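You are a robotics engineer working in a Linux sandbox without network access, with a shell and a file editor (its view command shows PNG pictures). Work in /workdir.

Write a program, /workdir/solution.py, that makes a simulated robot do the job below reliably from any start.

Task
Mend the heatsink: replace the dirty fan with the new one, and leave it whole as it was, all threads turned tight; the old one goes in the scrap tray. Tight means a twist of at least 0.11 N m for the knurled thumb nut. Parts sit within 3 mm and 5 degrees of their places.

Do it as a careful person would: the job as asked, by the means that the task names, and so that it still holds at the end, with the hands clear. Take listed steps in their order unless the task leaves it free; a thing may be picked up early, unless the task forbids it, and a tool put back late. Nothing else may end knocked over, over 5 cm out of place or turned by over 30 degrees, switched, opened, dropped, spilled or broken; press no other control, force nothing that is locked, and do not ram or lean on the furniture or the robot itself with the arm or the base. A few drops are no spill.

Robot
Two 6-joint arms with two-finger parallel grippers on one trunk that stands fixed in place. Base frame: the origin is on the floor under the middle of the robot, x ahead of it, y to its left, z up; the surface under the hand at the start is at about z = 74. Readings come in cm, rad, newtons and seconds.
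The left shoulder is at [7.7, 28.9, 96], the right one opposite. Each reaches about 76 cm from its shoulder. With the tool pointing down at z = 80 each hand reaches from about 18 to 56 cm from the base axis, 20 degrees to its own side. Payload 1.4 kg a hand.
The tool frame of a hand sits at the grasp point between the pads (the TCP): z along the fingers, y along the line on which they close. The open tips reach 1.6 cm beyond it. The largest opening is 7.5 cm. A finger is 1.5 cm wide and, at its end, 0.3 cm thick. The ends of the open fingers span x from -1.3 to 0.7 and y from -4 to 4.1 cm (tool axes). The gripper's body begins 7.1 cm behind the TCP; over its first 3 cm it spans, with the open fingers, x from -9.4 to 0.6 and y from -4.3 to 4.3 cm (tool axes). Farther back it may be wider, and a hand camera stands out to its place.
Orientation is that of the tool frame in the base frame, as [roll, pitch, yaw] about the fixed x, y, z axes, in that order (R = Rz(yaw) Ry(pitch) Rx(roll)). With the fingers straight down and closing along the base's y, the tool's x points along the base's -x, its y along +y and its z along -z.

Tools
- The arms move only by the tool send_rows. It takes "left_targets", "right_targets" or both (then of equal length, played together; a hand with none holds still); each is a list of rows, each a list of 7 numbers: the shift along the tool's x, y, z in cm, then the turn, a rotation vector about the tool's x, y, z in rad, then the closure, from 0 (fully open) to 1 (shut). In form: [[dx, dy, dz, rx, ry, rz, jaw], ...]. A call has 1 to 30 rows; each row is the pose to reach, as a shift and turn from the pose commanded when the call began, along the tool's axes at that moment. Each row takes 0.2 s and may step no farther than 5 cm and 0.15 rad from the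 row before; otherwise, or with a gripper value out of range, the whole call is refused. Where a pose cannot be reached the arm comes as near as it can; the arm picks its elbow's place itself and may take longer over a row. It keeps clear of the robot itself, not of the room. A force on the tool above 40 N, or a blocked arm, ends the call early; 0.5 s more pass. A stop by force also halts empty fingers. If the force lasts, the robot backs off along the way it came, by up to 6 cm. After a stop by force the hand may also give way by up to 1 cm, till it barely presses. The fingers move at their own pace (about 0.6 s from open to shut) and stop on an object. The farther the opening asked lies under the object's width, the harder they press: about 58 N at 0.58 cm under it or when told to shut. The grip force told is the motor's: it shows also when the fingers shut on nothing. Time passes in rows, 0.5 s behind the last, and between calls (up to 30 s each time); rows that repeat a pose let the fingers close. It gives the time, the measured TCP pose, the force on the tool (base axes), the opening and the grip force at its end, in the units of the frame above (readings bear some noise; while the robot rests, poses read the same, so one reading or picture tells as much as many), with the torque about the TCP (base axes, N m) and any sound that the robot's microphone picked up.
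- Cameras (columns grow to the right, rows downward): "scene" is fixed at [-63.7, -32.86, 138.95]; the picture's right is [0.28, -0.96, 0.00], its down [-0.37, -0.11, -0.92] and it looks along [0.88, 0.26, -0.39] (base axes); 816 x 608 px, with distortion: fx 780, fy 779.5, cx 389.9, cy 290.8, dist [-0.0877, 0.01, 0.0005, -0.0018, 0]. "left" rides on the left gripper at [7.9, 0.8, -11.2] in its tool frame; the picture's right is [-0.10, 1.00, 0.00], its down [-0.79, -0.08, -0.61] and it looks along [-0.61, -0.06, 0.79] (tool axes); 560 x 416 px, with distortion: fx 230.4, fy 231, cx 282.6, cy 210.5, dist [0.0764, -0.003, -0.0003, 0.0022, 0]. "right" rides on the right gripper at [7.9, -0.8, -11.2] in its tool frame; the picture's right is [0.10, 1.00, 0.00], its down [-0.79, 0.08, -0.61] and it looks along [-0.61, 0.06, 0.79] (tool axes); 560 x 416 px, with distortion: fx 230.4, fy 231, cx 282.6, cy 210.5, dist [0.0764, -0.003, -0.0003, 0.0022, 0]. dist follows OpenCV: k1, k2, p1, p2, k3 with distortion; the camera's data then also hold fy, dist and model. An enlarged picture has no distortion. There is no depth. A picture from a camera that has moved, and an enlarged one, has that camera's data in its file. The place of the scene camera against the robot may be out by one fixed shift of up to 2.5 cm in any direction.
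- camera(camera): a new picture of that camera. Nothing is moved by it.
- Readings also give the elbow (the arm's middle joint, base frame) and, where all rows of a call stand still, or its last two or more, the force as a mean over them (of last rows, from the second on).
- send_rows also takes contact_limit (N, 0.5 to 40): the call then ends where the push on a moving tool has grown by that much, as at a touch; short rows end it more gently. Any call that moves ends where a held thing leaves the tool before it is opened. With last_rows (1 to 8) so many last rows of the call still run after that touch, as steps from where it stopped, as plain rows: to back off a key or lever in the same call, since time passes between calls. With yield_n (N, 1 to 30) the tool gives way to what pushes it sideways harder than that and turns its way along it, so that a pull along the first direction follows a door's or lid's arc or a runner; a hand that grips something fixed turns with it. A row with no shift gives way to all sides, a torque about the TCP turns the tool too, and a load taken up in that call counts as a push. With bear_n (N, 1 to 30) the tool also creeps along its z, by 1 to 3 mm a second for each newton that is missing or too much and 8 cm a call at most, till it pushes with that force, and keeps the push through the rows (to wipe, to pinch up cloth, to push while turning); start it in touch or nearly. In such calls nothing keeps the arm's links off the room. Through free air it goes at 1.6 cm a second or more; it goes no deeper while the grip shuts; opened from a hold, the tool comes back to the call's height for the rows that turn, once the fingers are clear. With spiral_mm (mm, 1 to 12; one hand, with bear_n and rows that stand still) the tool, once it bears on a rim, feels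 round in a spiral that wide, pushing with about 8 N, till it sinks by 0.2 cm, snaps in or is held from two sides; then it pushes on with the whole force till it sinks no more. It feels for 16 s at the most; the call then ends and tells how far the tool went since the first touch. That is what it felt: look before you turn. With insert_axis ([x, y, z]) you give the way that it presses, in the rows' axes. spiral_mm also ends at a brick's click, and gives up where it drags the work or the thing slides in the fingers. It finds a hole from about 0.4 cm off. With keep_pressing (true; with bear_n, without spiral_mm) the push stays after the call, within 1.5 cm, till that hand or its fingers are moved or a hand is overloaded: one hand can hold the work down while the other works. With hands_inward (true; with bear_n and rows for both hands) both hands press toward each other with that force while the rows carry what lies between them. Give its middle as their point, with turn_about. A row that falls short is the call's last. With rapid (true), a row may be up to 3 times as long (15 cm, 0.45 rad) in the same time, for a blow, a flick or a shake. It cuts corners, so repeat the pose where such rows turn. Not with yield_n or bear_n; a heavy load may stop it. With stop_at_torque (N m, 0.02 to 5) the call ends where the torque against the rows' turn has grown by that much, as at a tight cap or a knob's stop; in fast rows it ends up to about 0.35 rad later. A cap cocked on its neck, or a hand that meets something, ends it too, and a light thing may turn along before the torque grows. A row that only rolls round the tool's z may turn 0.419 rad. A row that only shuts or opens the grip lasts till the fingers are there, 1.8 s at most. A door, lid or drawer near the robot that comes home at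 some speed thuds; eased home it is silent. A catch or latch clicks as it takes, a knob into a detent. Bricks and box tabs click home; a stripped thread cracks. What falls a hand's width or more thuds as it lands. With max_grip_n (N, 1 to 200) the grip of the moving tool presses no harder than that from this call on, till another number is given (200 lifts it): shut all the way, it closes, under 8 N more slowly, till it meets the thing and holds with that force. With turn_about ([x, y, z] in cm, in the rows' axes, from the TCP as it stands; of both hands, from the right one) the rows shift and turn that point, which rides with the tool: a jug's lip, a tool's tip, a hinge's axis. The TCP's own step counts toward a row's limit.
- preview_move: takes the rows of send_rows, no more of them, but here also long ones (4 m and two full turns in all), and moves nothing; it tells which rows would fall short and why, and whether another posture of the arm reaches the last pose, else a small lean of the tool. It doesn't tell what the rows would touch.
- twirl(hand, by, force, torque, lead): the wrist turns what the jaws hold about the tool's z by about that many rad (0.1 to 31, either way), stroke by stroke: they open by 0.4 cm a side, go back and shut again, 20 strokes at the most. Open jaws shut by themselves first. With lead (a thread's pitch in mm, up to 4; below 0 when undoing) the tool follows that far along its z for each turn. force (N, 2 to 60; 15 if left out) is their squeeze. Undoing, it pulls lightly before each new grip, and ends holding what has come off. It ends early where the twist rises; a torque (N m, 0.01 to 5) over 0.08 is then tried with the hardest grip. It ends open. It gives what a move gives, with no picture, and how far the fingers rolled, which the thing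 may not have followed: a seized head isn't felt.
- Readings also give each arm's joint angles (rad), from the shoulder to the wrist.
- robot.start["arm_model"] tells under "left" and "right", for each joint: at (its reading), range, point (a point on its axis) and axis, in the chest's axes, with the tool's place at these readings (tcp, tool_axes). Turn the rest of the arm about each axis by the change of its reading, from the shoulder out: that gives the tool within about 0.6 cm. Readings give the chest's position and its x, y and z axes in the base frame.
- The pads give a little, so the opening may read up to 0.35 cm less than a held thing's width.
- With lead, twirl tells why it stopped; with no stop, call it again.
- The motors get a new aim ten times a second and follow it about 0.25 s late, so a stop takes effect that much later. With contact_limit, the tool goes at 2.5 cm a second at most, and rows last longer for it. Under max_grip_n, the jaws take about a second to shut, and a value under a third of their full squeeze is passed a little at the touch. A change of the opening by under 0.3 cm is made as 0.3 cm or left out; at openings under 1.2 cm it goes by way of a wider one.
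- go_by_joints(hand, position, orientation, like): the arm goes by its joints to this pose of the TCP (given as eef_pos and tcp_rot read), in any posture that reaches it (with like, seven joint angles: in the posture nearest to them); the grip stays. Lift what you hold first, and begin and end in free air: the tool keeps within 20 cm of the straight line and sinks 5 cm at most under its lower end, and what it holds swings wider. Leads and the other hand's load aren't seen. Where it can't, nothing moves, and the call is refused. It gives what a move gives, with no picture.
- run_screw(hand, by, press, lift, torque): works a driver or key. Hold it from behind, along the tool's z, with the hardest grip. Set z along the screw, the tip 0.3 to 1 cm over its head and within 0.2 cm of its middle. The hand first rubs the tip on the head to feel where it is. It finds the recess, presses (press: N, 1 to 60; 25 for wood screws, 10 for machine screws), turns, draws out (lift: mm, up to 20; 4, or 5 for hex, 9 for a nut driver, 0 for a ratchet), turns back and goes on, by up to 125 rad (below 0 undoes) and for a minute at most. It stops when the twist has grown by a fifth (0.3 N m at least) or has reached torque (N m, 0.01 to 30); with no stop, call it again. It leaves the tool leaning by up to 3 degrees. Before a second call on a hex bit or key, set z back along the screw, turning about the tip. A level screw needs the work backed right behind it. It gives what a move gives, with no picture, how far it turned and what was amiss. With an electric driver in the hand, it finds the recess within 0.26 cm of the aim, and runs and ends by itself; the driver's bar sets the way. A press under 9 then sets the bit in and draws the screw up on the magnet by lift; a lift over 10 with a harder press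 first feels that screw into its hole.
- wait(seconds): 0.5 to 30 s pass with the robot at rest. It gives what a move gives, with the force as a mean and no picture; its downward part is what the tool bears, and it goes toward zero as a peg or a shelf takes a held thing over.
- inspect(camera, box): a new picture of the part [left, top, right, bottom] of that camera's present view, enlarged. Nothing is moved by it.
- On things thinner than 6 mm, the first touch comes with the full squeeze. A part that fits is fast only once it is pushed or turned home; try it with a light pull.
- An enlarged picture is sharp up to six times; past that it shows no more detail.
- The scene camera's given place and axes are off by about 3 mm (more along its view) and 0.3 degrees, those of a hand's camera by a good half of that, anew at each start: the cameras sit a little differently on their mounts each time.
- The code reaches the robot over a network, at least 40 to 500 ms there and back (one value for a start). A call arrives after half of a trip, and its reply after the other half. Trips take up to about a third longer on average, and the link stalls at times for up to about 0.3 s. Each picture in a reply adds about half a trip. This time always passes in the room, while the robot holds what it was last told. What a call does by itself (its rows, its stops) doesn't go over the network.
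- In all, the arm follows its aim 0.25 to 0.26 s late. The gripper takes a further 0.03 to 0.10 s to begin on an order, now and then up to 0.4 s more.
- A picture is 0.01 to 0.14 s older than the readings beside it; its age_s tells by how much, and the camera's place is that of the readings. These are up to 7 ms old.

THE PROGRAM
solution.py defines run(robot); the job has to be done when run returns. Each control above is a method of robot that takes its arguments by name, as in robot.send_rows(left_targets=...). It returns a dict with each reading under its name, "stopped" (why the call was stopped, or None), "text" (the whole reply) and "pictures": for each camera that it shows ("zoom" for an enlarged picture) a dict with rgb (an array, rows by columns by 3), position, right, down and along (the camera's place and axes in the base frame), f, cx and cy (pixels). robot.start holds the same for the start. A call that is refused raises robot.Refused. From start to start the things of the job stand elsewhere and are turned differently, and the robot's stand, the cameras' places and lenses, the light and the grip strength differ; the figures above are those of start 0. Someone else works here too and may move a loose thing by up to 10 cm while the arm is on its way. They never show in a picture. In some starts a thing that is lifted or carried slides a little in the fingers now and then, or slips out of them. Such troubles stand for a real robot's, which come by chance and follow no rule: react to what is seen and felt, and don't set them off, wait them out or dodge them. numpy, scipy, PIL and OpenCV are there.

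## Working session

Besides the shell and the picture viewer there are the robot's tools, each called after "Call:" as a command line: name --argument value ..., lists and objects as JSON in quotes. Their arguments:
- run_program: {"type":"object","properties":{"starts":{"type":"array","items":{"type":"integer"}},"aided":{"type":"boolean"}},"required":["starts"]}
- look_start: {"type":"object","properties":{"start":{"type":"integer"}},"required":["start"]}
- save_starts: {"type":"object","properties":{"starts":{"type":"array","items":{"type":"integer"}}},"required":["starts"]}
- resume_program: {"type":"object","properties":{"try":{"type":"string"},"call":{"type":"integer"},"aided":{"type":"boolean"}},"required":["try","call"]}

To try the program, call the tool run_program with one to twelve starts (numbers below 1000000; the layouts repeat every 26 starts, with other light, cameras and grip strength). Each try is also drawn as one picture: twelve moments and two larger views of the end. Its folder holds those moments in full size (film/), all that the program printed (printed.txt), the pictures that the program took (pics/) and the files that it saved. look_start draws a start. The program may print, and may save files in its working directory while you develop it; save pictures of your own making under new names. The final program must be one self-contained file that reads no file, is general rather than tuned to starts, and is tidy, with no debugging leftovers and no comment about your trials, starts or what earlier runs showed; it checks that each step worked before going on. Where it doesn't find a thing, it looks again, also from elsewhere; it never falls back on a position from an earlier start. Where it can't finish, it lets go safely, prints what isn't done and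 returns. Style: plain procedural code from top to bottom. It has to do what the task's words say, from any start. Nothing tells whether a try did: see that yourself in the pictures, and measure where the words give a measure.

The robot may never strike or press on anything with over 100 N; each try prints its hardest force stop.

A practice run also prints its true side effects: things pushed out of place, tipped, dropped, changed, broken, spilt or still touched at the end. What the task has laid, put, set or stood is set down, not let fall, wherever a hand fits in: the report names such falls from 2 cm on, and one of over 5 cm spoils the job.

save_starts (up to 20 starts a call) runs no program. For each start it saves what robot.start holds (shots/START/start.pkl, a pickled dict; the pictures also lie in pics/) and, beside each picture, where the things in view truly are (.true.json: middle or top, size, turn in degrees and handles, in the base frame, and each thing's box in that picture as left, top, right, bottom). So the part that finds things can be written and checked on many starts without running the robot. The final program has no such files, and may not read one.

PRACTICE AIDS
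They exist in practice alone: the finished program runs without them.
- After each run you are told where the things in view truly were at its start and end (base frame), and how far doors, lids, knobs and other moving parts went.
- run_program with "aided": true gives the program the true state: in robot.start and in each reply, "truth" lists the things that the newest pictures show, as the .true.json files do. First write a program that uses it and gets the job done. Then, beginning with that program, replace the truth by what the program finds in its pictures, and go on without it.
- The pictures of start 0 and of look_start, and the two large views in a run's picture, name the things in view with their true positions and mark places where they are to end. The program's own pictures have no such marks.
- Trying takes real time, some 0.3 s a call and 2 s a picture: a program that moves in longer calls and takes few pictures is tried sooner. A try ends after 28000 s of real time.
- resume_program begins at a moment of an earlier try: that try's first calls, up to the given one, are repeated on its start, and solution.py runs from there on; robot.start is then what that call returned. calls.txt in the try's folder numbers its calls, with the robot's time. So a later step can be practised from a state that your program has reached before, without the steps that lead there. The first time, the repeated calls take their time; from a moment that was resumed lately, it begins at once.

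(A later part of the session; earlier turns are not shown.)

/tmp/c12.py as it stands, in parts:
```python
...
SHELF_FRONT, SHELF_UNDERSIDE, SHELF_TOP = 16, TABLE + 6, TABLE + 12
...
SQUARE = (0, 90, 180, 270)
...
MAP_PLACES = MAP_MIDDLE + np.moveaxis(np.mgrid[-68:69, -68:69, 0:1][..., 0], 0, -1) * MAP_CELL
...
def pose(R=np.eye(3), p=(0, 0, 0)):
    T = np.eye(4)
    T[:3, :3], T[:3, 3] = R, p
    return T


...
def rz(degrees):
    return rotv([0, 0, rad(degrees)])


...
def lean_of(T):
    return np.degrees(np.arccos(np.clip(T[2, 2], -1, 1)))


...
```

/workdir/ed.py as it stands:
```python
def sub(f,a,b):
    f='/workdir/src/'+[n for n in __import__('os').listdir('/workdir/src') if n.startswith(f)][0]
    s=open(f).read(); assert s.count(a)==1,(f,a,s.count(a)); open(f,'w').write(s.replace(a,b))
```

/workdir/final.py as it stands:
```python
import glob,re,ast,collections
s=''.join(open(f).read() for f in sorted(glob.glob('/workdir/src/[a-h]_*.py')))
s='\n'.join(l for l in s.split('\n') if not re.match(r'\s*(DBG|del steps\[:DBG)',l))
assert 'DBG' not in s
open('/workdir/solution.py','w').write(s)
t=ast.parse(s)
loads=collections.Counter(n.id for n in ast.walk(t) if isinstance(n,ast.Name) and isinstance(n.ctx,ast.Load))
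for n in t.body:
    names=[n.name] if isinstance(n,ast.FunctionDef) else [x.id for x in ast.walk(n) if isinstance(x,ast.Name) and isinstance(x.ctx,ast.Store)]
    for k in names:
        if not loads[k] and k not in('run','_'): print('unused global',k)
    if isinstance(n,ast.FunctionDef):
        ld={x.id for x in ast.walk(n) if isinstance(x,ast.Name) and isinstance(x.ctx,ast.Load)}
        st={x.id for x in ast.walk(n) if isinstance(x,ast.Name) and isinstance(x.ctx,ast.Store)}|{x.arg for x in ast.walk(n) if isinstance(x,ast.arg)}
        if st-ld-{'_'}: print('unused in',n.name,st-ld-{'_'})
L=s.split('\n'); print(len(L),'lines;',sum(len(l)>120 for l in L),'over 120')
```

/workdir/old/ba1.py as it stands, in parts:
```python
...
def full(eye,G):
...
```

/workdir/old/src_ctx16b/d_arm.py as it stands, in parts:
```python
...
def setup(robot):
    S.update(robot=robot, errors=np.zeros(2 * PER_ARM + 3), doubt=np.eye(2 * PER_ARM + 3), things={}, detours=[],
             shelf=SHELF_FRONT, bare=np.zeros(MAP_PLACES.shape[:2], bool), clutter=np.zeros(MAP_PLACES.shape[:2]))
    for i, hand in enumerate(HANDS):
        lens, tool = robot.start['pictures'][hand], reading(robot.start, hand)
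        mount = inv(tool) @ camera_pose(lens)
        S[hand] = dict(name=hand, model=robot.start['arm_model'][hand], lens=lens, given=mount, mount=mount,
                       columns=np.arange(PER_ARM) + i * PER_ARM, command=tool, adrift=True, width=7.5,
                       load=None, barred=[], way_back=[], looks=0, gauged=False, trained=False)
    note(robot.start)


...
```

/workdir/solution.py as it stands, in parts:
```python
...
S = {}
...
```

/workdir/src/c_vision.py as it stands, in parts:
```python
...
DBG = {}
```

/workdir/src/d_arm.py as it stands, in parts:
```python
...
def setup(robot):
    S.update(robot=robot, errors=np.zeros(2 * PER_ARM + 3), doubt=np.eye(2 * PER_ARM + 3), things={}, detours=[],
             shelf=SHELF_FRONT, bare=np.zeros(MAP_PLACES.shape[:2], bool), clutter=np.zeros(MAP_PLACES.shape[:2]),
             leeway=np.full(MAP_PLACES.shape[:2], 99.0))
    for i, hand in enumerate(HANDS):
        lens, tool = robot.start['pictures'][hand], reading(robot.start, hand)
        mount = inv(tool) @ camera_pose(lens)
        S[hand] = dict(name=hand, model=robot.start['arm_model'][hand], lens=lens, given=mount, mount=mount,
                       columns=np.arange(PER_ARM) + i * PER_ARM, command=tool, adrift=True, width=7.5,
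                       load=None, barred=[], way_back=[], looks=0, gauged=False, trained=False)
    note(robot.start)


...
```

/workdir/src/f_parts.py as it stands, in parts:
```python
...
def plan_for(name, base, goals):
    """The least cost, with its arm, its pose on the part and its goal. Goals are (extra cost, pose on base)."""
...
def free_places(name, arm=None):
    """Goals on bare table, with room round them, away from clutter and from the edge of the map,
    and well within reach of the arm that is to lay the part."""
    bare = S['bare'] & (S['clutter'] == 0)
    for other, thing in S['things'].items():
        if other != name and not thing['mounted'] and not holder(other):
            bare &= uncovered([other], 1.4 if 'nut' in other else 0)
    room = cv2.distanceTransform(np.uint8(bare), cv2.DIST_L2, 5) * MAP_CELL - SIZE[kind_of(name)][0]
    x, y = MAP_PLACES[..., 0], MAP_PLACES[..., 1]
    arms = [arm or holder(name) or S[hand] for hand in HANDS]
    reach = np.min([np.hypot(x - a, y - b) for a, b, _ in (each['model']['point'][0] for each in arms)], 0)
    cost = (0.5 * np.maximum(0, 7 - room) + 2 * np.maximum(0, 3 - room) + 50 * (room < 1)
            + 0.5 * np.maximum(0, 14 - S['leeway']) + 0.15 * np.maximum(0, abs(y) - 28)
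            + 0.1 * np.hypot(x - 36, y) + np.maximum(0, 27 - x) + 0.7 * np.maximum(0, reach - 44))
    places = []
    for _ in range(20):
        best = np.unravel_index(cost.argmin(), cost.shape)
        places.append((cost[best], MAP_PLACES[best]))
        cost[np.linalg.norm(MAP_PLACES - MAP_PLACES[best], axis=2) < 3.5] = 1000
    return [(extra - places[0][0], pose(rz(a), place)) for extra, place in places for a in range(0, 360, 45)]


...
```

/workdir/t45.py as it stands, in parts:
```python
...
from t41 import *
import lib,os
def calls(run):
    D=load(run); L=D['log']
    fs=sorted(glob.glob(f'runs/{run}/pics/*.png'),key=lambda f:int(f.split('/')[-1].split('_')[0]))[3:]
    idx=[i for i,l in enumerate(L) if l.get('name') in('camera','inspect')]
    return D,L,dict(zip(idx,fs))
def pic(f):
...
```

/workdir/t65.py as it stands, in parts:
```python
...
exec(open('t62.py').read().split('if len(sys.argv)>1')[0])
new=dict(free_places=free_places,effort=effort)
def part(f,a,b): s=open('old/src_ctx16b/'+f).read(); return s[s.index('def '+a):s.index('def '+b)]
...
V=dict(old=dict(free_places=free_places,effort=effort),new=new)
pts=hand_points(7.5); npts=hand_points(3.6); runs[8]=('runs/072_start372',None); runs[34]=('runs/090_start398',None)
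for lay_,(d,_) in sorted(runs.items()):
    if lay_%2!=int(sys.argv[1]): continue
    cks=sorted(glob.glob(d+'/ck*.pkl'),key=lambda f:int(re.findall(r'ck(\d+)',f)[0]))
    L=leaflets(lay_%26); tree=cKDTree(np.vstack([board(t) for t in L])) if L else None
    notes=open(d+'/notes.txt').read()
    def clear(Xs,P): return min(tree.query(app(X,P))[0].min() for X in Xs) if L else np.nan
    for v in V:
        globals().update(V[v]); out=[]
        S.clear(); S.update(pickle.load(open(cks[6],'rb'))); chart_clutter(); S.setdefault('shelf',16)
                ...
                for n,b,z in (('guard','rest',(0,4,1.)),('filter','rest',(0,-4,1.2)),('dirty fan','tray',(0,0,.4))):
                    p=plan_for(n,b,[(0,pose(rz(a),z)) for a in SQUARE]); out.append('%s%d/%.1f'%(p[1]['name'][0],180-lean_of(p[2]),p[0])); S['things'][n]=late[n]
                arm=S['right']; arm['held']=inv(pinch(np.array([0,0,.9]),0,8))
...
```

View /workdir/m1.png

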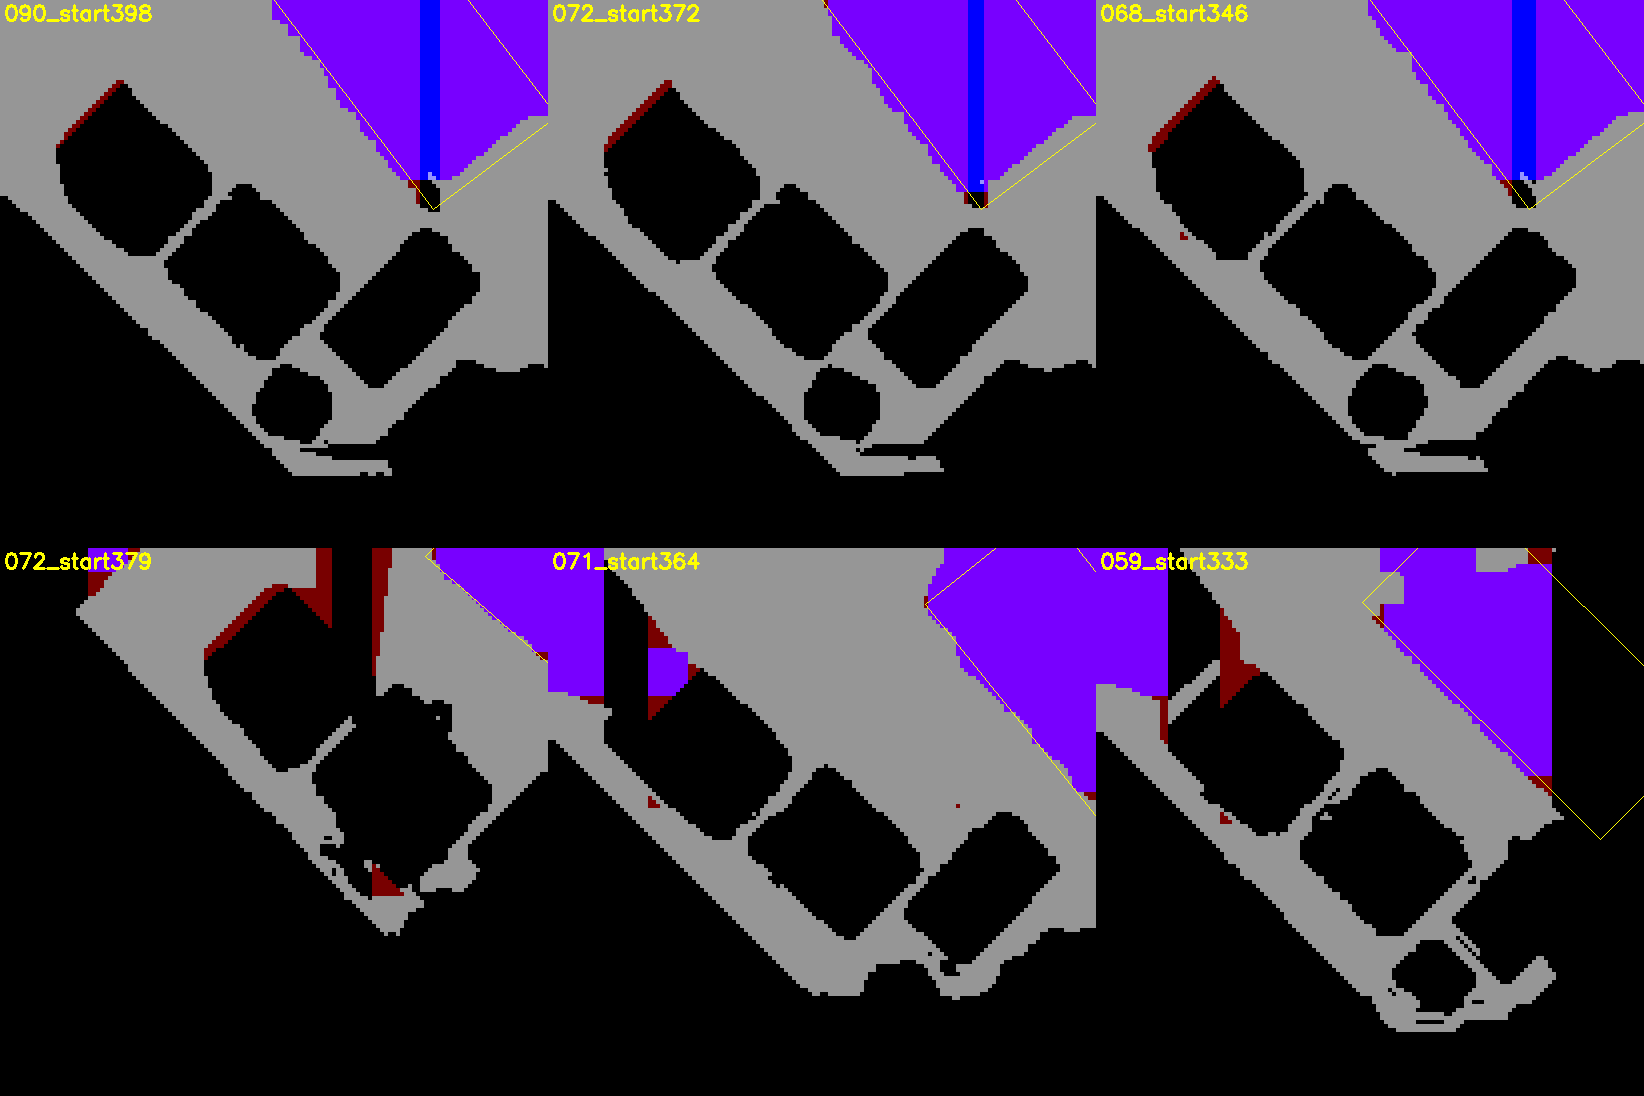

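```bash
cd /workdir; python3 - <<'E'
s=open('t65.py').read()
a=s.index("new=dict("); b=s.index("pts=hand_points")
s=s[:a]+'''import lib
def part(d,f,a,b): s=open(d+f).read(); return s[s.index('def '+a):s.index('def '+b)]
def code(d): return part(d,'f_parts.py','free_places','put_down')+part(d,'d_arm.py','effort','eased')
def var(w,k,e,y0): return code('src/').replace("0.5 * ('sink' not","%s * ('sink' not"%w).replace("0.5 * np.maximum(0, 14","%s * np.maximum(0, 14"%k).replace("0.15 * np.maximum(0, abs(y) - 28)","%s * np.maximum(0, abs(y) - %s)"%(e,y0))
V={'old ':code('old/src_ctx16b/'),'newA':var(1.5,.5,.3,26),'newB':var(1.5,.8,.3,24)}
'''+s[b:]
s=s.replace("globals().update(V[v]); out=[]","exec(V[v],lib.__dict__); free_places=lib.free_places; out=[]")
s=s.replace("if lay_%2!=int(sys.argv[1]): continue","if sorted(runs).index(lay_)%2!=int(sys.argv[1]): continue")
open('t65.py','w').write(s)
E
ls old/src_ctx16b; (timeout 560 python3 t65.py 0 > o0.txt 2>&1 &  timeout 560 python3 t65.py 1 > o1.txt 2>&1; wait); sort -s -n -k1,1 o0.txt o1.txt | sed 's/ nan//g'
```

```text
a_geo.py
b_models.py
c_vision.py
d_arm.py
e_look.py
f_parts.py
g_nuts.py
h_job.py
z_dev.py
 0 old  r(30,  6) 32.7 | r(46,-12) 13.3 | r7/0.3 | r7/0.3 | l7/0.3 | r(49,-21)  2.6 | regrasp r7/0.4  2.6
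 0 newA r(30,  6) 32.7 | r(46,-12) 13.3 | r7/0.3 | r7/0.3 | l0/2.5 | r(49,-20)  2.9 | regrasp r16/6.6  2.9
 0 newB r(30,  6) 32.7 | r(46,-12) 13.3 | r7/0.3 | r7/0.3 | l0/2.5 | r(34,-34)  3.2 | regrasp r7/1.0  3.2
 1 old  l(34, 10)  | l(38,  2)  | l7/0.3 | l24/1.4 | l24/1.3 | r(46,-29)  | regrasp r30/2.2 
 1 newA l(34, 10)  | l(38,  2)  | l7/0.3 | l24/1.4 | l24/1.3 | r(46,-28)  | regrasp r30/2.2 
 1 newB l(34, 10)  | l(38,  2)  | l7/0.3 | l24/1.4 | l24/1.3 | r(42,-24)  | regrasp r30/2.2 
 2 old  l(34, 10)  | l(46, 22)  | l7/0.5 | l30/1.5 | l24/1.3 | r(50,-28)  | regrasp r30/2.2 
 2 newA l(34, 10)  | l(46, 22)  | l7/0.5 | l37/3.1 | l24/1.3 | r(50,-28)  | regrasp r30/2.2 
 2 newB l(34, 10)  | l(46, 22)  | l7/0.5 | l37/3.1 | l24/1.3 | r(50,-28)  | regrasp r30/2.2 
 3 old  r(28, -4) 31.8 | r(34,  2) 28.1 | r7/0.4 | r7/0.6 | l16/0.5 | r(50,-18)  9.0 | regrasp r7/0.4  9.0
 3 newA r(28, -4) 31.8 | r(34,  2) 28.1 | r7/0.4 | r7/0.6 | l16/0.5 | r(50,-18)  9.4 | regrasp r7/0.4  9.4
 3 newB r(28, -4) 31.8 | r(34,  2) 28.1 | r7/0.4 | r7/0.6 | l16/0.5 | r(50,-18)  9.4 | regrasp r7/0.4  9.4
 4 old  r(40, -6)  | r(34,-12)  | r7/0.6 | r7/0.6 | l37/1.9 | r(54,-26)  | regrasp r7/0.6 
 4 newA r(40, -6)  | r(34,-12)  | r7/0.6 | r7/0.6 | l37/1.9 | r(54,-26)  | regrasp r16/2.5 
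 4 newB r(40, -6)  | r(34,-12)  | r7/0.6 | r7/0.6 | l37/1.9 | r(54,-26)  | regrasp r16/2.5 
 5 old  l(32,  1) 26.8 | r(40,-34)  1.0 | r7/0.3 | r7/0.6 | l16/0.7 | r(52,-16)  4.9 | regrasp r7/0.4  4.9
 5 newA l(32,  1) 26.8 | r(36,  6) 23.6 | r7/0.3 | r37/2.2 | l16/0.7 | r(52,-15)  5.3 | regrasp r7/4.7  5.3
 5 newB l(32,  1) 26.8 | r(36,  6) 23.6 | r7/0.3 | r37/2.2 | l16/0.7 | r(52,-15)  5.3 | regrasp r7/4.7  5.3
 6 old  l(28,  3)  | r(47,-14)  | r7/0.3 | r7/0.6 | l7/0.3 | r(44,-34)  | regrasp r7/0.5 
 6 newA l(28,  3)  | r(46,-12)  | r7/0.3 | r16/0.8 | l7/0.9 | r(32,-34)  | regrasp r7/0.5 
 6 newB l(28,  3)  | r(46,-12)  | r7/0.3 | r16/0.8 | l7/0.9 | r(32,-34)  | regrasp r7/0.5 
 7 old  r(48,-16)  | r(30,  5)  | r7/0.3 | r7/0.6 | l7/0.3 | r(32,-34)  | regrasp r7/0.5 
 7 newA r(46,-12)  | r(30,  5)  | r7/0.3 | r16/1.0 | l7/0.3 | r(32,-34)  | regrasp r7/1.3 
 7 newB r(46,-12)  | r(30,  5)  | r7/0.3 | r16/1.0 | l7/0.3 | r(32,-34)  | regrasp r7/1.3 
 8 old  l(30,  6) 26.3 | r(50,-30)  0.4 | r7/0.3 | r7/0.7 | l7/0.4 | r(40,-34)  3.8 | regrasp r16/0.8  4.9
 8 newA l(30,  6) 26.3 | r(35,-26)  9.3 | r7/0.3 | l30/1.5 | l7/0.4 | r(46,-34)  0.3 | regrasp r16/0.8  0.7
 8 newB l(30,  6) 26.3 | r(35,-26)  9.3 | r7/0.3 | l30/1.5 | l7/0.4 | r(46,-34)  0.3 | regrasp r16/0.8  0.7
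 9 old  r(34, -5)  | r(38, -0)  | r7/0.5 | r7/0.6 | l24/1.1 | r(52,-22)  | regrasp r7/0.5 
 9 newA r(34, -5)  | r(38, -0)  | r7/0.5 | r30/1.8 | l24/1.1 | r(52,-22)  | regrasp r7/8.0 
 9 newB r(34, -5)  | r(38, -0)  | r7/0.5 | r30/1.8 | l24/1.1 | r(52,-22)  | regrasp r7/8.0 
10 old  l(27, -7)  | l(34, 10)  | l7/0.3 | r16/1.3 | l16/0.7 | r(41,-30)  | regrasp r24/1.2 
10 newA l(27, -7)  | l(34, 10)  | l7/0.3 | r16/1.3 | l16/0.7 | r(38,-26)  | regrasp r16/1.3 
10 newB l(27, -7)  | l(34, 10)  | l7/0.3 | r16/1.3 | l16/0.7 | r(38,-24)  | regrasp r24/1.2 
11 old  r(40, -4)  | r(36, -8)  | r7/0.5 | r7/0.6 | l37/1.9 | r(55,-26)  | regrasp r7/0.5 
11 newA r(40, -4)  | r(36, -8)  | r7/0.5 | r7/0.6 | l37/1.9 | r(55,-26)  | regrasp r16/1.4 
11 newB r(40, -4)  | r(36, -8)  | r7/0.5 | r7/0.6 | l37/1.9 | r(55,-26)  | regrasp r16/1.4 
12 old  r(48,-15)  5.9 | r(42,-34)  3.4 | r7/0.3 | r7/0.6 | l7/0.3 | r(34,-34)  8.1 | regrasp r7/0.5  8.1
12 newA r(44,-14) 11.5 | r(29,  3) 24.9 | r7/0.3 | r16/0.8 | l7/0.3 | r(34,-34)  8.1 | regrasp r7/0.5  8.1
12 newB r(44,-14) 11.9 | r(29,  3) 24.9 | r7/0.3 | r16/0.8 | l7/0.3 | r(34,-34)  8.1 | regrasp r7/0.5  8.1
13 old  r(36, -2) 29.8 | r(50,-22)  8.6 | r7/0.5 | r7/0.6 | l30/1.5 | r(54,-28)  1.5 | regrasp r7/0.5  1.5
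13 newA r(36, -2) 29.8 | r(32, -6) 25.0 | r7/0.5 | r30/1.8 | l30/1.5 | r(52,-22)  6.8 | regrasp r7/1.7  6.8
13 newB r(36, -2) 29.8 | r(32, -6) 25.0 | r7/0.5 | r30/1.8 | l30/1.5 | r(52,-22)  6.8 | regrasp r7/1.7  6.8
14 old  l(32, -0)  | l(30,  6)  | l7/0.3 | l30/1.5 | l16/0.7 | r(42,-33)  | regrasp r24/1.8 
14 newA l(32, -0)  | l(30,  6)  | l7/0.3 | l37/2.5 | l16/0.7 | r(38,-28)  | regrasp r24/1.7 
14 newB l(32, -0)  | l(30,  6)  | l7/0.3 | l37/2.5 | l16/0.7 | r(38,-28)  | regrasp r24/1.7 
15 old  r(50,-30)  7.8 | r(42, -4) 23.7 | r7/0.6 | r7/0.5 | l37/1.9 | r(57,-34)  0.4 | regrasp r16/0.9  0.4
15 newA r(42, -4) 27.7 | r(50,-29)  8.1 | r7/0.6 | r7/0.5 | l37/5.2 | r(58,-28)  2.4 | regrasp r7/7.5  2.4
15 newB r(42, -4) 27.7 | r(50,-29)  8.1 | r7/0.6 | r7/0.5 | l37/5.2 | r(58,-28)  2.4 | regrasp r7/7.5  2.4
16 old  r(47,-14)  7.2 | r(29,  5) 26.9 | r7/0.3 | r7/0.4 | l7/0.3 | r(49,-22)  1.8 | regrasp r7/0.4  1.8
16 newA r(29,  5) 30.3 | r(44,-12) 12.7 | r7/0.3 | r7/0.4 | l7/1.9 | r(32,-34) 10.2 | regrasp r7/0.5 10.2
16 newB r(29,  5) 30.3 | r(44,-12) 13.0 | r7/0.3 | r7/0.4 | l7/1.9 | r(32,-34) 10.2 | regrasp r7/0.5 10.2
17 old  l(33,  2)  | r(27,-14)  | r7/0.3 | r7/0.6 | l16/0.7 | r(48,-34)  | regrasp r7/0.7 
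17 newA l(33,  2)  | r(27,-14)  | r7/0.3 | r24/1.5 | l16/0.7 | r(41,-34)  | regrasp r16/0.8 
17 newB l(33,  2)  | r(27,-14)  | r7/0.3 | r24/1.5 | l16/0.7 | r(41,-34)  | regrasp r16/0.8 
20 old  r(38, -2)  | r(32, -9)  | r7/0.5 | r7/0.6 | l30/1.5 | r(52,-24)  | regrasp r7/0.5 
20 newA r(38, -2)  | r(32, -9)  | r7/0.5 | r24/1.7 | l30/1.5 | r(52,-23)  | regrasp r16/3.0 
20 newB r(38, -2)  | r(32, -9)  | r7/0.5 | r24/1.7 | l30/1.5 | r(52,-23)  | regrasp r16/3.0 
21 old  l(37, 12) 24.5 | r(46,-12)  4.8 | r7/0.2 | r7/0.6 | l7/0.3 | r(52, -6)  2.5 | regrasp r16/1.2  2.9
21 newA l(37, 12) 24.5 | r(30,  6) 21.0 | r7/0.2 | r16/1.0 | l7/0.3 | r(46,-12)  2.9 | regrasp r16/7.3  2.9
21 newB l(37, 12) 24.5 | r(30,  6) 21.0 | r7/0.2 | r16/1.0 | l7/0.3 | r(46,-12)  2.9 | regrasp r16/7.3  2.9
22 old  l(29,  4)  | l(32, -2)  | l7/0.3 | l30/1.5 | l16/0.7 | r(42,-34)  | regrasp r24/1.8 
22 newA l(29,  4)  | l(32, -2)  | l7/0.3 | l30/1.5 | l16/0.7 | r(39,-28)  | regrasp r24/1.7 
22 newB l(29,  4)  | l(32, -2)  | l7/0.3 | l30/1.5 | l16/0.7 | r(39,-28)  | regrasp r24/1.7 
23 old  r(40, -4) 26.4 | r(36, -9) 23.2 | r7/0.6 | r7/0.5 | l37/1.9 | r(52,-28)  5.7 | regrasp r7/0.6  5.7
23 newA r(40, -4) 26.4 | r(36, -9) 23.2 | r7/0.6 | r7/0.5 | l37/1.9 | r(52,-28)  5.7 | regrasp r7/6.4  5.7
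23 newB r(40, -4) 26.4 | r(36, -9) 23.2 | r7/0.6 | r7/0.5 | l37/1.9 | r(52,-28)  5.7 | regrasp r7/6.4  5.7
24 old  r(37, -2) 28.4 | r(33, -6) 24.7 | r7/0.5 | r7/0.5 | l24/1.3 | r(50,-26)  6.8 | regrasp r7/0.5  6.8
24 newA r(37, -2) 28.4 | r(33, -6) 24.7 | r7/0.5 | r7/0.5 | l24/1.3 | r(50,-26)  6.8 | regrasp r7/1.7  6.8
24 newB r(37, -2) 28.4 | r(33, -6) 24.7 | r7/0.5 | r7/0.5 | l24/1.3 | r(50,-26)  6.8 | regrasp r7/1.7  6.8
25 old  l(27, -6) 28.3 | r(30,-12) 24.7 | r7/0.4 | r7/0.6 | l16/0.5 | r(50,-19)  6.0 | regrasp r7/0.4  6.0
25 newA l(27, -6) 28.3 | r(30,-12) 24.7 | r7/0.4 | r24/1.4 | l16/0.5 | r(50,-19)  6.0 | regrasp r7/3.1  6.0
25 newB l(27, -6) 28.3 | r(30,-12) 24.7 | r7/0.4 | r24/1.4 | l16/0.5 | r(50,-19)  6.0 | regrasp r7/3.1  6.0
34 old  l(30,  6) 26.2 | r(50,-30)  0.4 | r7/0.3 | r7/0.7 | l7/0.4 | r(39,-34)  4.1 | regrasp r7/0.8  4.2
34 newA l(30,  6) 26.2 | r(35,-26)  9.2 | r7/0.3 | r16/0.9 | l7/0.4 | r(46,-34)  0.3 | regrasp r7/0.8  0.4
34 newB l(30,  6) 26.2 | r(35,-26)  9.2 | r7/0.3 | r16/0.9 | l7/0.4 | r(46,-34)  0.3 | regrasp r7/0.8  0.4
```

```bash
cd /workdir; cp old/src_ctx16b/d_arm.py src/d_arm.py; python3 - <<'E'
from ed import sub
sub('d',"""             shelf=SHELF_FRONT, bare=np.zeros(MAP_PLACES.shape[:2], bool), clutter=np.zeros(MAP_PLACES.shape[:2]))
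""","""             shelf=SHELF_FRONT, bare=np.zeros(MAP_PLACES.shape[:2], bool), clutter=np.zeros(MAP_PLACES.shape[:2]),
             leeway=np.full(MAP_PLACES.shape[:2], 99.0))
""")
s=open('t65.py').read()
a=s.index("def var("); b=s.index("pts=hand_points")
s=s[:a]+'''def var(k,far,e,y0): return code('src/').replace("0.5 * np.maximum(0, 14","%s * np.maximum(0, %s"%(k,far)).replace("0.15 * np.maximum(0, abs(y) - 28)","%s * np.maximum(0, abs(y) - %s)"%(e,y0))
V={'old':code('old/src_ctx16b/'),'A  ':var(.5,18,.3,26),'B  ':var(.5,20,.3,22),'C  ':var(.8,18,.4,26)}
'''+s[b:]
s=s.replace("    notes=open","    if not L and len(sys.argv)<3: continue\n    notes=open")
s=s.replace("p=plan_for(n,b,[(0,pose(rz(a),z)) for a in SQUARE]); out.append('%s%d/%.1f'%(p[1]['name'][0],180-lean_of(p[2]),p[0])); ","")
open('t65.py','w').write(s)
E
(timeout 560 python3 t65.py 0 > o0.txt 2>&1 &  timeout 560 python3 t65.py 1 > o1.txt 2>&1; wait); sort -s -n -k1,1 o0.txt o1.txt | sed 's/ nan//g'
```

```text
 0 old r(30,  6) 32.7 | r(46,-12) 13.3 | r(49,-21)  2.6 | regrasp r7/0.4  2.6
 0 A   r(30,  6) 32.7 | r(26,  2) 28.0 | r(48,-12) 10.7 | regrasp r7/0.3 10.7
 0 B   r(30,  6) 32.7 | r(26,  2) 28.0 | r(48,-12) 10.7 | regrasp r7/0.3 10.7
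 0 C   r(30,  6) 32.7 | r(26,  2) 28.0 | r(48,-12) 10.7 | regrasp r7/0.3 10.7
 3 old r(28, -4) 31.8 | r(34,  2) 28.1 | r(50,-18)  9.0 | regrasp r7/0.4  9.0
 3 A   r(28, -4) 31.8 | r(34,  2) 28.1 | r(50,-18)  9.4 | regrasp r7/0.4  9.4
 3 B   r(28, -4) 31.8 | r(34,  2) 28.1 | r(50,-18)  9.4 | regrasp r7/0.4  9.4
 3 C   r(28, -4) 31.8 | r(34,  2) 28.1 | r(50,-18)  9.4 | regrasp r7/0.4  9.4
 5 old l(32,  1) 26.8 | r(40,-34)  1.0 | r(52,-16)  4.9 | regrasp r7/0.4  4.9
 5 A   l(32,  1) 26.8 | r(36,  6) 23.6 | r(52,-15)  5.3 | regrasp r7/0.4  5.3
 5 B   l(32,  1) 26.8 | r(36,  6) 23.6 | r(52,-15)  5.3 | regrasp r7/0.4  5.3
 5 C   l(32,  1) 26.8 | r(36,  6) 23.6 | r(52,-15)  5.3 | regrasp r7/0.4  5.3
 8 old l(30,  6) 26.3 | r(50,-30)  0.4 | r(40,-34)  3.8 | regrasp r16/0.8  4.9
 8 A   l(30,  6) 26.3 | r(35,-26)  9.3 | r(40,-34)  3.0 | regrasp r16/0.8  4.2
 8 B   l(30,  6) 26.3 | r(34,-26)  9.6 | r(39,-34)  4.2 | regrasp r16/0.8  5.3
 8 C   l(30,  6) 26.3 | r(35,-26)  9.3 | r(40,-34)  3.0 | regrasp r16/0.8  4.2
12 old r(48,-15)  5.9 | r(42,-34)  3.4 | r(34,-34)  8.1 | regrasp r7/0.5  8.1
12 A   r(29,  3) 27.7 | r(44,-14) 11.9 | r(34,-34)  8.1 | regrasp r7/0.5  8.1
12 B   r(29,  3) 27.7 | r(33,  8) 24.8 | r(46,-14)  7.6 | regrasp r7/0.3  7.6
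12 C   r(29,  3) 27.7 | r(33,  8) 24.8 | r(46,-14)  7.6 | regrasp r7/0.3  7.6
13 old r(36, -2) 29.8 | r(50,-22)  8.6 | r(54,-28)  1.5 | regrasp r7/0.5  1.5
13 A   r(36, -2) 29.8 | r(32, -6) 25.0 | r(52,-22)  6.8 | regrasp r7/0.5  6.8
13 B   r(36, -2) 29.8 | r(32, -6) 25.0 | r(52,-22)  6.8 | regrasp r7/0.5  6.8
13 C   r(36, -2) 29.8 | r(32, -6) 25.0 | r(52,-22)  6.8 | regrasp r7/0.5  6.8
15 old r(50,-30)  7.8 | r(42, -4) 23.7 | r(57,-34)  0.4 | regrasp r16/0.9  0.4
15 A   r(42, -4) 27.7 | r(30,-14) 23.9 | r(52,-30)  6.3 | regrasp r7/0.6  6.3
15 B   r(42, -4) 27.7 | r(30,-14) 23.9 | r(52,-30)  6.3 | regrasp r7/0.6  6.3
15 C   r(42, -4) 27.7 | r(30,-14) 23.9 | r(52,-30)  6.3 | regrasp r7/0.6  6.3
16 old r(47,-14)  7.2 | r(29,  5) 26.9 | r(49,-22)  1.8 | regrasp r7/0.4  1.8
16 A   r(29,  5) 30.3 | r(44,-12) 13.4 | r(32,-34) 10.2 | regrasp r7/0.5 10.2
16 B   r(29,  5) 30.3 | r(25,  0) 26.9 | r(46,-13)  9.4 | regrasp r7/0.3  9.4
16 C   r(29,  5) 30.3 | r(25,  0) 26.9 | r(46,-13)  9.4 | regrasp r7/0.3  9.4
21 old l(37, 12) 24.5 | r(46,-12)  4.8 | r(52, -6)  2.5 | regrasp r16/1.2  2.9
21 A   l(37, 12) 24.5 | r(30,  6) 21.0 | r(46,-12)  2.9 | regrasp r7/0.3  2.9
21 B   l(37, 12) 24.5 | r(30,  6) 21.0 | r(46,-12)  2.9 | regrasp r7/0.3  2.9
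21 C   l(37, 12) 24.5 | r(30,  6) 21.0 | r(46,-12)  2.9 | regrasp r7/0.3  2.9
23 old r(40, -4) 26.4 | r(36, -9) 23.2 | r(52,-28)  5.7 | regrasp r7/0.6  5.7
23 A   r(40, -4) 26.4 | r(36, -9) 23.2 | r(52,-28)  5.7 | regrasp r7/0.6  5.7
23 B   r(40, -4) 26.4 | r(36, -9) 23.2 | r(52,-28)  5.7 | regrasp r7/0.6  5.7
23 C   r(40, -4) 26.4 | r(36, -9) 23.2 | r(52,-28)  5.7 | regrasp r7/0.6  5.7
24 old r(37, -2) 28.4 | r(33, -6) 24.7 | r(50,-26)  6.8 | regrasp r7/0.5  6.8
24 A   r(37, -2) 28.4 | r(33, -6) 24.7 | r(50,-26)  6.8 | regrasp r7/0.5  6.8
24 B   r(37, -2) 28.4 | r(33, -6) 24.7 | r(50,-26)  6.8 | regrasp r7/0.5  6.8
24 C   r(37, -2) 28.4 | r(33, -6) 24.7 | r(50,-26)  6.8 | regrasp r7/0.5  6.8
25 old l(27, -6) 28.3 | r(30,-12) 24.7 | r(50,-19)  6.0 | regrasp r7/0.4  6.0
25 A   l(27, -6) 28.3 | r(30,-12) 24.7 | r(50,-19)  6.0 | regrasp r7/0.4  6.0
25 B   l(27, -6) 28.3 | r(30,-12) 24.7 | r(50,-19)  6.0 | regrasp r7/0.4  6.0
25 C   l(27, -6) 28.3 | r(30,-12) 24.7 | r(50,-19)  6.0 | regrasp r7/0.4  6.0
34 old l(30,  6) 26.2 | r(50,-30)  0.4 | r(39,-34)  4.1 | regrasp r7/0.8  4.2
34 A   l(30,  6) 26.2 | r(35,-26)  9.2 | r(40,-34)  3.0 | regrasp r7/0.8  3.1
34 B   l(30,  6) 26.2 | r(35,-27)  9.1 | r(40,-34)  3.0 | regrasp r7/0.8  3.1
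34 C   l(30,  6) 26.2 | r(35,-26)  9.2 | r(40,-34)  3.4 | regrasp r7/0.8  3.4
```

```bash
cd /workdir; python3 - <<'E'
from ed import sub
sub('f',"0.5 * np.maximum(0, 14 - S['leeway']) + 0.15 * np.maximum(0, abs(y) - 28)","0.5 * np.maximum(0, 18 - S['leeway']) + 0.3 * np.maximum(0, abs(y) - 26)")
s=open('t65.py').read()
s=s.replace("V={'old':code('old/src_ctx16b/'),'A  ':var(.5,18,.3,26),'B  ':var(.5,20,.3,22),'C  ':var(.8,18,.4,26)}","V={'old':code('old/src_ctx16b/'),'new':code('src/')}")
s=s.replace("    if not L and len(sys.argv)<3: continue\n","    if L: continue\n")
open('t67.py','w').write(s)
E
(timeout 500 python3 t67.py 0 > o0.txt 2>&1 &  timeout 500 python3 t67.py 1 > o1.txt 2>&1; wait); sort -s -n -k1,1 o0.txt o1.txt | sed 's/ nan//g'
python3 final.py; diff old/final_ctx16b.py solution.py; python3 -c "
import solution as s, numpy as np, cv2
print(cv2.distanceTransform(np.ones((137,137),np.uint8), cv2.DIST_L2, 5).min())"; grep -c "DBG" solution.py; awk 'length>120' solution.py | wc -l; md5sum solution.py; cp solution.py old/final_ctx17.py
```

```text
 1 old l(34, 10)  | l(38,  2)  | r(46,-29)  | regrasp r30/2.2 
 1 new l(34, 10)  | l(38,  2)  | r(42,-24)  | regrasp r30/2.1 
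 2 old l(34, 10)  | l(46, 22)  | r(50,-28)  | regrasp r30/2.2 
 2 new l(34, 10)  | l(46, 22)  | r(46,-24)  | regrasp r30/2.2 
 4 old r(40, -6)  | r(34,-12)  | r(54,-26)  | regrasp r7/0.6 
 4 new r(40, -6)  | r(34,-12)  | r(54,-26)  | regrasp r7/0.6 
 6 old l(28,  3)  | r(47,-14)  | r(44,-34)  | regrasp r7/0.5 
 6 new l(28,  3)  | r(45,-12)  | r(32,-34)  | regrasp r7/0.5 
 7 old r(48,-16)  | r(30,  5)  | r(32,-34)  | regrasp r7/0.5 
 7 new r(30,  5)  | r(26,  1)  | r(47,-14)  | regrasp r7/0.3 
 9 old r(34, -5)  | r(38, -0)  | r(52,-22)  | regrasp r7/0.5 
 9 new r(34, -5)  | r(38, -0)  | r(52,-22)  | regrasp r7/0.5 
10 old l(27, -7)  | l(34, 10)  | r(41,-30)  | regrasp r24/1.2 
10 new l(27, -7)  | l(34, 10)  | r(38,-26)  | regrasp r24/1.2 
11 old r(40, -4)  | r(36, -8)  | r(55,-26)  | regrasp r7/0.5 
11 new r(40, -4)  | r(36, -8)  | r(55,-26)  | regrasp r7/0.5 
14 old l(32, -0)  | l(30,  6)  | r(42,-33)  | regrasp r24/1.8 
14 new l(32, -0)  | l(30,  6)  | r(38,-27)  | regrasp r24/1.7 
17 old l(33,  2)  | r(27,-14)  | r(48,-34)  | regrasp r7/0.7 
17 new l(33,  2)  | r(27,-14)  | r(41,-34)  | regrasp r7/0.7 
20 old r(38, -2)  | r(32, -9)  | r(52,-24)  | regrasp r7/0.5 
20 new r(38, -2)  | r(32, -9)  | r(52,-23)  | regrasp r7/0.5 
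22 old l(29,  4)  | l(32, -2)  | r(42,-34)  | regrasp r24/1.8 
22 new l(29,  4)  | l(32, -2)  | r(38,-26)  | regrasp r24/1.7 
1906 lines; 0 over 120
490c490,491
<              shelf=SHELF_FRONT, bare=np.zeros(MAP_PLACES.shape[:2], bool), clutter=np.zeros(MAP_PLACES.shape[:2]))
---
>              shelf=SHELF_FRONT, bare=np.zeros(MAP_PLACES.shape[:2], bool), clutter=np.zeros(MAP_PLACES.shape[:2]),
>              leeway=np.full(MAP_PLACES.shape[:2], 99.0))
1071c1072,1073
<     """Takes whatever stands beyond the bare table, and is not known, to rise steeply from its foot."""
---
>     """Takes whatever stands beyond the bare table, and is not known, to rise steeply from its foot,
>     and notes how far each place lies from the bulky ones among these things."""
1074a1077,1079
>     joined = cv2.morphologyEx(np.uint8(strange), cv2.MORPH_CLOSE, np.ones((7, 7)))
>     bulky = cv2.morphologyEx(joined, cv2.MORPH_OPEN, np.ones((7, 7)))
>     S['leeway'] = MAP_CELL * cv2.distanceTransform(1 - bulky, cv2.DIST_L2, 5)
1343c1348,1349
<     """Goals on bare table, with room round them, well within reach of the arm that is to lay the part."""
---
>     """Goals on bare table, with room round them, away from clutter and from the edge of the map,
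>     and well within reach of the arm that is to lay the part."""
1352a1359
>             + 0.5 * np.maximum(0, 18 - S['leeway']) + 0.3 * np.maximum(0, abs(y) - 26)
3.4028235e+38
0
0
2a87351695f0054e976f0bd9b9995b2f  solution.py
```

Call:
run_program --starts '[402,403,404,405,406,407,408,409,410,411,416,424]'

```text
start 402: the program ran to its end; ended at 1761 s after 1019 calls; force stops 0; side effects: none; picture: runs/091_start402/film.png
truly, at the start (base frame, cm): new fan middle [21.1, -5.9, 75.2], turned -68.0 degrees; dust filter middle [38.2, -1.4, 82.6], turned -135.0 degrees; wire guard middle [38.2, -1.4, 83.4], turned -135.0 degrees; knurled thumb nut middle [38.2, 2.1, 84.1], turned -135.0 degrees; knurled thumb nut middle [38.2, -4.9, 84.1], turned -135.0 degrees; dirty fan middle [38.2, -1.4, 81.0], turned -135.0 degrees; cool scrap top [49.8, 13.1, 74.4], turned -135.0 degrees; ribbed parts rest middle [33.6, -19.4, 74.6], turned -135.0 degrees; copper heatsink middle [38.2, -1.4, 78.9], turned -135.0 degrees; brown parts box lid flap middle [20.5, -24.0, 74.1], turned to 0.0 degrees (shut 90.0, open 0.0); scrap tray middle [49.8, 13.1, 75.7], turned -135.0 degrees; brown parts box lid middle [14.0, -30.6, 74.1], turned to 0.0 degrees (shut 90.0, open 0.0); brown parts box right lid wing middle [21.7, -37.9, 74.1], turned to 0.0 degrees (shut 90.0, open 0.0); leaflet middle [68.8, -19.3, 87.3], turned -126.0 degrees
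truly, at the end (base frame, cm): new fan middle [38.2, -1.4, 81.0], turned -135.0 degrees; dust filter middle [38.3, -1.4, 82.6], turned -135.0 degrees; wire guard middle [38.2, -1.3, 83.4], turned -135.0 degrees; knurled thumb nut middle [38.2, 2.2, 84.1], turned -164.0 degrees; knurled thumb nut middle [38.2, -4.9, 84.1], turned -79.0 degrees; dirty fan middle [50.0, 13.3, 75.6], turned -135.0 degrees; cool scrap top [49.8, 13.1, 74.4], turned -135.0 degrees; brown parts box right lid wing middle [21.7, -37.9, 74.1], turned to 0.0 degrees (shut 90.0, open 0.0); brown parts box lid flap middle [20.5, -24.0, 74.1], turned to 0.0 degrees (shut 90.0, open 0.0); brown parts box lid middle [14.0, -30.6, 74.1], turned to 0.0 degrees (shut 90.0, open 0.0); ribbed parts rest middle [33.6, -19.4, 74.6], turned -135.0 degrees; leaflet middle [23.6, -68.1, 87.3], turned -135.0 degrees; door lever middle [57.3, 58.9, 102.1], turned to -0.0 degrees (shut 0.0, open 40.0); door middle [36.9, 79.3, 99.9], turned to 0.0 degrees (shut 0.0, open 100.0); copper heatsink middle [38.2, -1.4, 78.9], turned -135.0 degrees; scrap tray middle [49.8, 13.1, 75.7], turned -135.0 degrees
truly, parts that move: brown parts box lid flap turns from 90 (shut) to 0 (open) degrees: 0 at the start, 0 to 0 on the way, 0 at the end; brown parts box lid turns from 90 (shut) to 0 (open) degrees: 0 at the start, 0 to 0 on the way, 0 at the end; brown parts box right lid wing turns from 90 (shut) to 0 (open) degrees: 0 at the start, 0 to 0 on the way, 0 at the end; brown parts box right back ear turns from 90 (shut) to 0 (open) degrees: 0 at the start, 0 to 0 on the way, 0 at the end; door lever turns from 0 (shut) to 40 (open) degrees: -0 at the start, -0 to -0 on the way, -0 at the end; door turns from 0 (shut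) to 100 (open) degrees: 0 at the start, 0 to 0 on the way, 0 at the end; brown parts box back wall turns from 90 (shut) to 0 (open) degrees: -0 at the start, -0 to -0 on the way, -0 at the end; brown parts box left lid wing turns from 90 (shut) to 0 (open) degrees: 0 at the start, 0 to 0 on the way, 0 at the end
Trying again: the new fan is not where it was
Trying again: right hand out of reach, approached as far as the arm can

start 403: the program ran to its end; ended at 1697 s after 999 calls; force stops 0; side effects: none; picture: runs/091_start403/film.png
truly, at the start (base frame, cm): new fan middle [30.8, -13.4, 75.2], turned -34.0 degrees; dust filter middle [45.3, -8.5, 82.6], turned -135.0 degrees; wire guard middle [45.3, -8.5, 83.4], turned -135.0 degrees; knurled thumb nut middle [45.3, -4.9, 84.1], turned -135.0 degrees; knurled thumb nut middle [45.3, -12.0, 84.1], turned -135.0 degrees; dirty fan middle [45.3, -8.5, 81.0], turned -135.0 degrees; cool scrap top [56.9, 6.0, 74.4], turned -135.0 degrees; ribbed parts rest middle [40.7, -26.5, 74.6], turned -135.0 degrees; brown parts box lid flap middle [27.6, -31.1, 74.1], turned to 0.0 degrees (shut 90.0, open 0.0); copper heatsink middle [45.3, -8.5, 78.9], turned -135.0 degrees; brown parts box lid middle [21.0, -37.6, 74.1], turned to 0.0 degrees (shut 90.0, open 0.0); brown parts box left lid wing middle [13.7, -29.9, 74.1], turned to 0.0 degrees (shut 90.0, open 0.0); brown parts box right lid wing middle [28.8, -45.0, 74.1], turned to 0.0 degrees (shut 90.0, open 0.0); leaflet middle [65.7, -37.3, 87.3], turned -143.0 degrees; scrap tray middle [56.9, 6.0, 75.7], turned -135.0 degrees
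truly, at the end (base frame, cm): new fan middle [45.3, -8.5, 81.0], turned -135.0 degrees; dust filter middle [45.2, -8.4, 82.6], turned -135.0 degrees; wire guard middle [45.2, -8.4, 83.4], turned -135.0 degrees; knurled thumb nut middle [45.3, -4.9, 84.1], turned -124.0 degrees; knurled thumb nut middle [45.3, -12.0, 84.1], turned -142.0 degrees; dirty fan middle [57.1, 6.0, 75.6], turned -135.0 degrees; cool scrap top [56.9, 6.0, 74.4], turned -135.0 degrees; brown parts box lid flap middle [27.6, -31.1, 74.1], turned to 0.0 degrees (shut 90.0, open 0.0); brown parts box lid middle [21.0, -37.6, 74.1], turned to 0.0 degrees (shut 90.0, open 0.0); brown parts box right lid wing middle [28.8, -45.0, 74.1], turned to 0.0 degrees (shut 90.0, open 0.0); brown parts box left lid wing middle [13.7, -29.9, 74.1], turned to 0.0 degrees (shut 90.0, open 0.0); brown parts box back wall middle [14.2, -44.5, 74.1], turned to -0.0 degrees (shut 90.0, open 0.0); ribbed parts rest middle [40.7, -26.5, 74.6], turned -135.0 degrees; brown parts box right back ear middle [22.4, -52.8, 74.1], turned to 0.0 degrees (shut 90.0, open 0.0); brown parts box right side middle [15.2, -60.0, 74.1], turned to 0.0 degrees (shut 90.0, open 0.0); door middle [44.0, 72.3, 99.9], turned to 0.0 degrees (shut 0.0, open 100.0)
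truly, parts that move: brown parts box lid flap turns from 90 (shut) to 0 (open) degrees: 0 at the start, 0 to 0 on the way, 0 at the end; brown parts box lid turns from 90 (shut) to 0 (open) degrees: 0 at the start, 0 to 0 on the way, 0 at the end; brown parts box left lid wing turns from 90 (shut) to 0 (open) degrees: 0 at the start, 0 to 0 on the way, 0 at the end; brown parts box right lid wing turns from 90 (shut) to 0 (open) degrees: 0 at the start, 0 to 0 on the way, 0 at the end; brown parts box back wall turns from 90 (shut) to 0 (open) degrees: -0 at the start, -0 to -0 on the way, -0 at the end; brown parts box right back ear turns from 90 (shut) to 0 (open) degrees: 0 at the start, 0 to 0 on the way, 0 at the end; door turns from 0 (shut) to 100 (open) degrees: 0 at the start, 0 to 0 on the way, 0 at the end; door lever turns from 0 (shut) to 40 (open) degrees: -0 at the start, -0 to -0 on the way, -0 at the end

start 404: the program ran to its end; ended at 1696 s after 977 calls; force stops 0; side effects: none; picture: runs/091_start404/film.png
truly, at the start (base frame, cm): new fan middle [24.2, -5.7, 75.2], turned -159.0 degrees; dust filter middle [45.3, 5.7, 82.6], turned -135.0 degrees; wire guard middle [45.3, 5.7, 83.4], turned -135.0 degrees; knurled thumb nut middle [45.3, 9.2, 84.1], turned -135.0 degrees; knurled thumb nut middle [45.3, 2.1, 84.1], turned -135.0 degrees; dirty fan middle [45.3, 5.7, 81.0], turned -135.0 degrees; cool scrap top [56.9, 20.2, 74.4], turned -135.0 degrees; brown parts box lid flap middle [27.6, -17.0, 74.1], turned to 0.0 degrees (shut 90.0, open 0.0); ribbed parts rest middle [40.7, -12.4, 74.6], turned -135.0 degrees; brown parts box left lid wing middle [13.7, -15.8, 74.1], turned to 0.0 degrees (shut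 90.0, open 0.0); copper heatsink middle [45.3, 5.7, 78.9], turned -135.0 degrees; brown parts box lid middle [21.0, -23.5, 74.1], turned to 0.0 degrees (shut 90.0, open 0.0); scrap tray middle [56.9, 20.2, 75.7], turned -135.0 degrees; brown parts box right lid wing middle [28.8, -30.8, 74.1], turned to 0.0 degrees (shut 90.0, open 0.0); brown parts box back wall middle [14.2, -30.4, 74.1], turned to -0.0 degrees (shut 90.0, open 0.0); brown parts box right back ear middle [22.4, -38.7, 74.1], turned to 0.0 degrees (shut 90.0, open 0.0)
truly, at the end (base frame, cm): new fan middle [45.3, 5.7, 81.0], turned -135.0 degrees; dust filter middle [45.2, 5.7, 82.6], turned -135.0 degrees; wire guard middle [45.3, 5.7, 83.4], turned -134.0 degrees; knurled thumb nut middle [45.2, 9.2, 84.1], turned -148.0 degrees; knurled thumb nut middle [45.3, 2.1, 84.1], turned -137.0 degrees; dirty fan middle [56.9, 20.4, 75.6], turned -135.0 degrees; cool scrap top [56.9, 20.2, 74.4], turned -135.0 degrees; brown parts box right back ear middle [22.4, -38.7, 74.1], turned to 0.0 degrees (shut 90.0, open 0.0); brown parts box right lid wing middle [28.8, -30.8, 74.1], turned to 0.0 degrees (shut 90.0, open 0.0); leaflet middle [30.7, -61.1, 87.3], turned -135.0 degrees; brown parts box back wall middle [14.2, -30.4, 74.1], turned to -0.0 degrees (shut 90.0, open 0.0); brown parts box right side middle [15.2, -45.9, 74.1], turned to 0.0 degrees (shut 90.0, open 0.0); brown parts box lid middle [21.0, -23.5, 74.1], turned to 0.0 degrees (shut 90.0, open 0.0); brown parts box middle [7.0, -37.6, 74.1], turned -45.0 degrees; brown parts box lid flap middle [27.6, -17.0, 74.1], turned to 0.0 degrees (shut 90.0, open 0.0); brown parts box left lid wing middle [13.7, -15.8, 74.1], turned to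 0.0 degrees (shut 90.0, open 0.0)
truly, parts that move: brown parts box lid flap turns from 90 (shut) to 0 (open) degrees: 0 at the start, 0 to 0 on the way, 0 at the end; brown parts box left lid wing turns from 90 (shut) to 0 (open) degrees: 0 at the start, 0 to 0 on the way, 0 at the end; brown parts box lid turns from 90 (shut) to 0 (open) degrees: 0 at the start, 0 to 0 on the way, 0 at the end; brown parts box right lid wing turns from 90 (shut) to 0 (open) degrees: 0 at the start, 0 to 0 on the way, 0 at the end; brown parts box back wall turns from 90 (shut) to 0 (open) degrees: -0 at the start, -0 to -0 on the way, -0 at the end; brown parts box right back ear turns from 90 (shut) to 0 (open) degrees: 0 at the start, 0 to 0 on the way, 0 at the end; brown parts box right side turns from 90 (shut) to 0 (open) degrees: 0 at the start, 0 to 0 on the way, 0 at the end
Trying again: stopped in row 14 (left hand): the held thing left the tool; the commanded pose is now the measured one

start 405: the program ran to its end; ended at 2161 s after 1099 calls; force stops 0; side effects: none; picture: runs/091_start405/film.png
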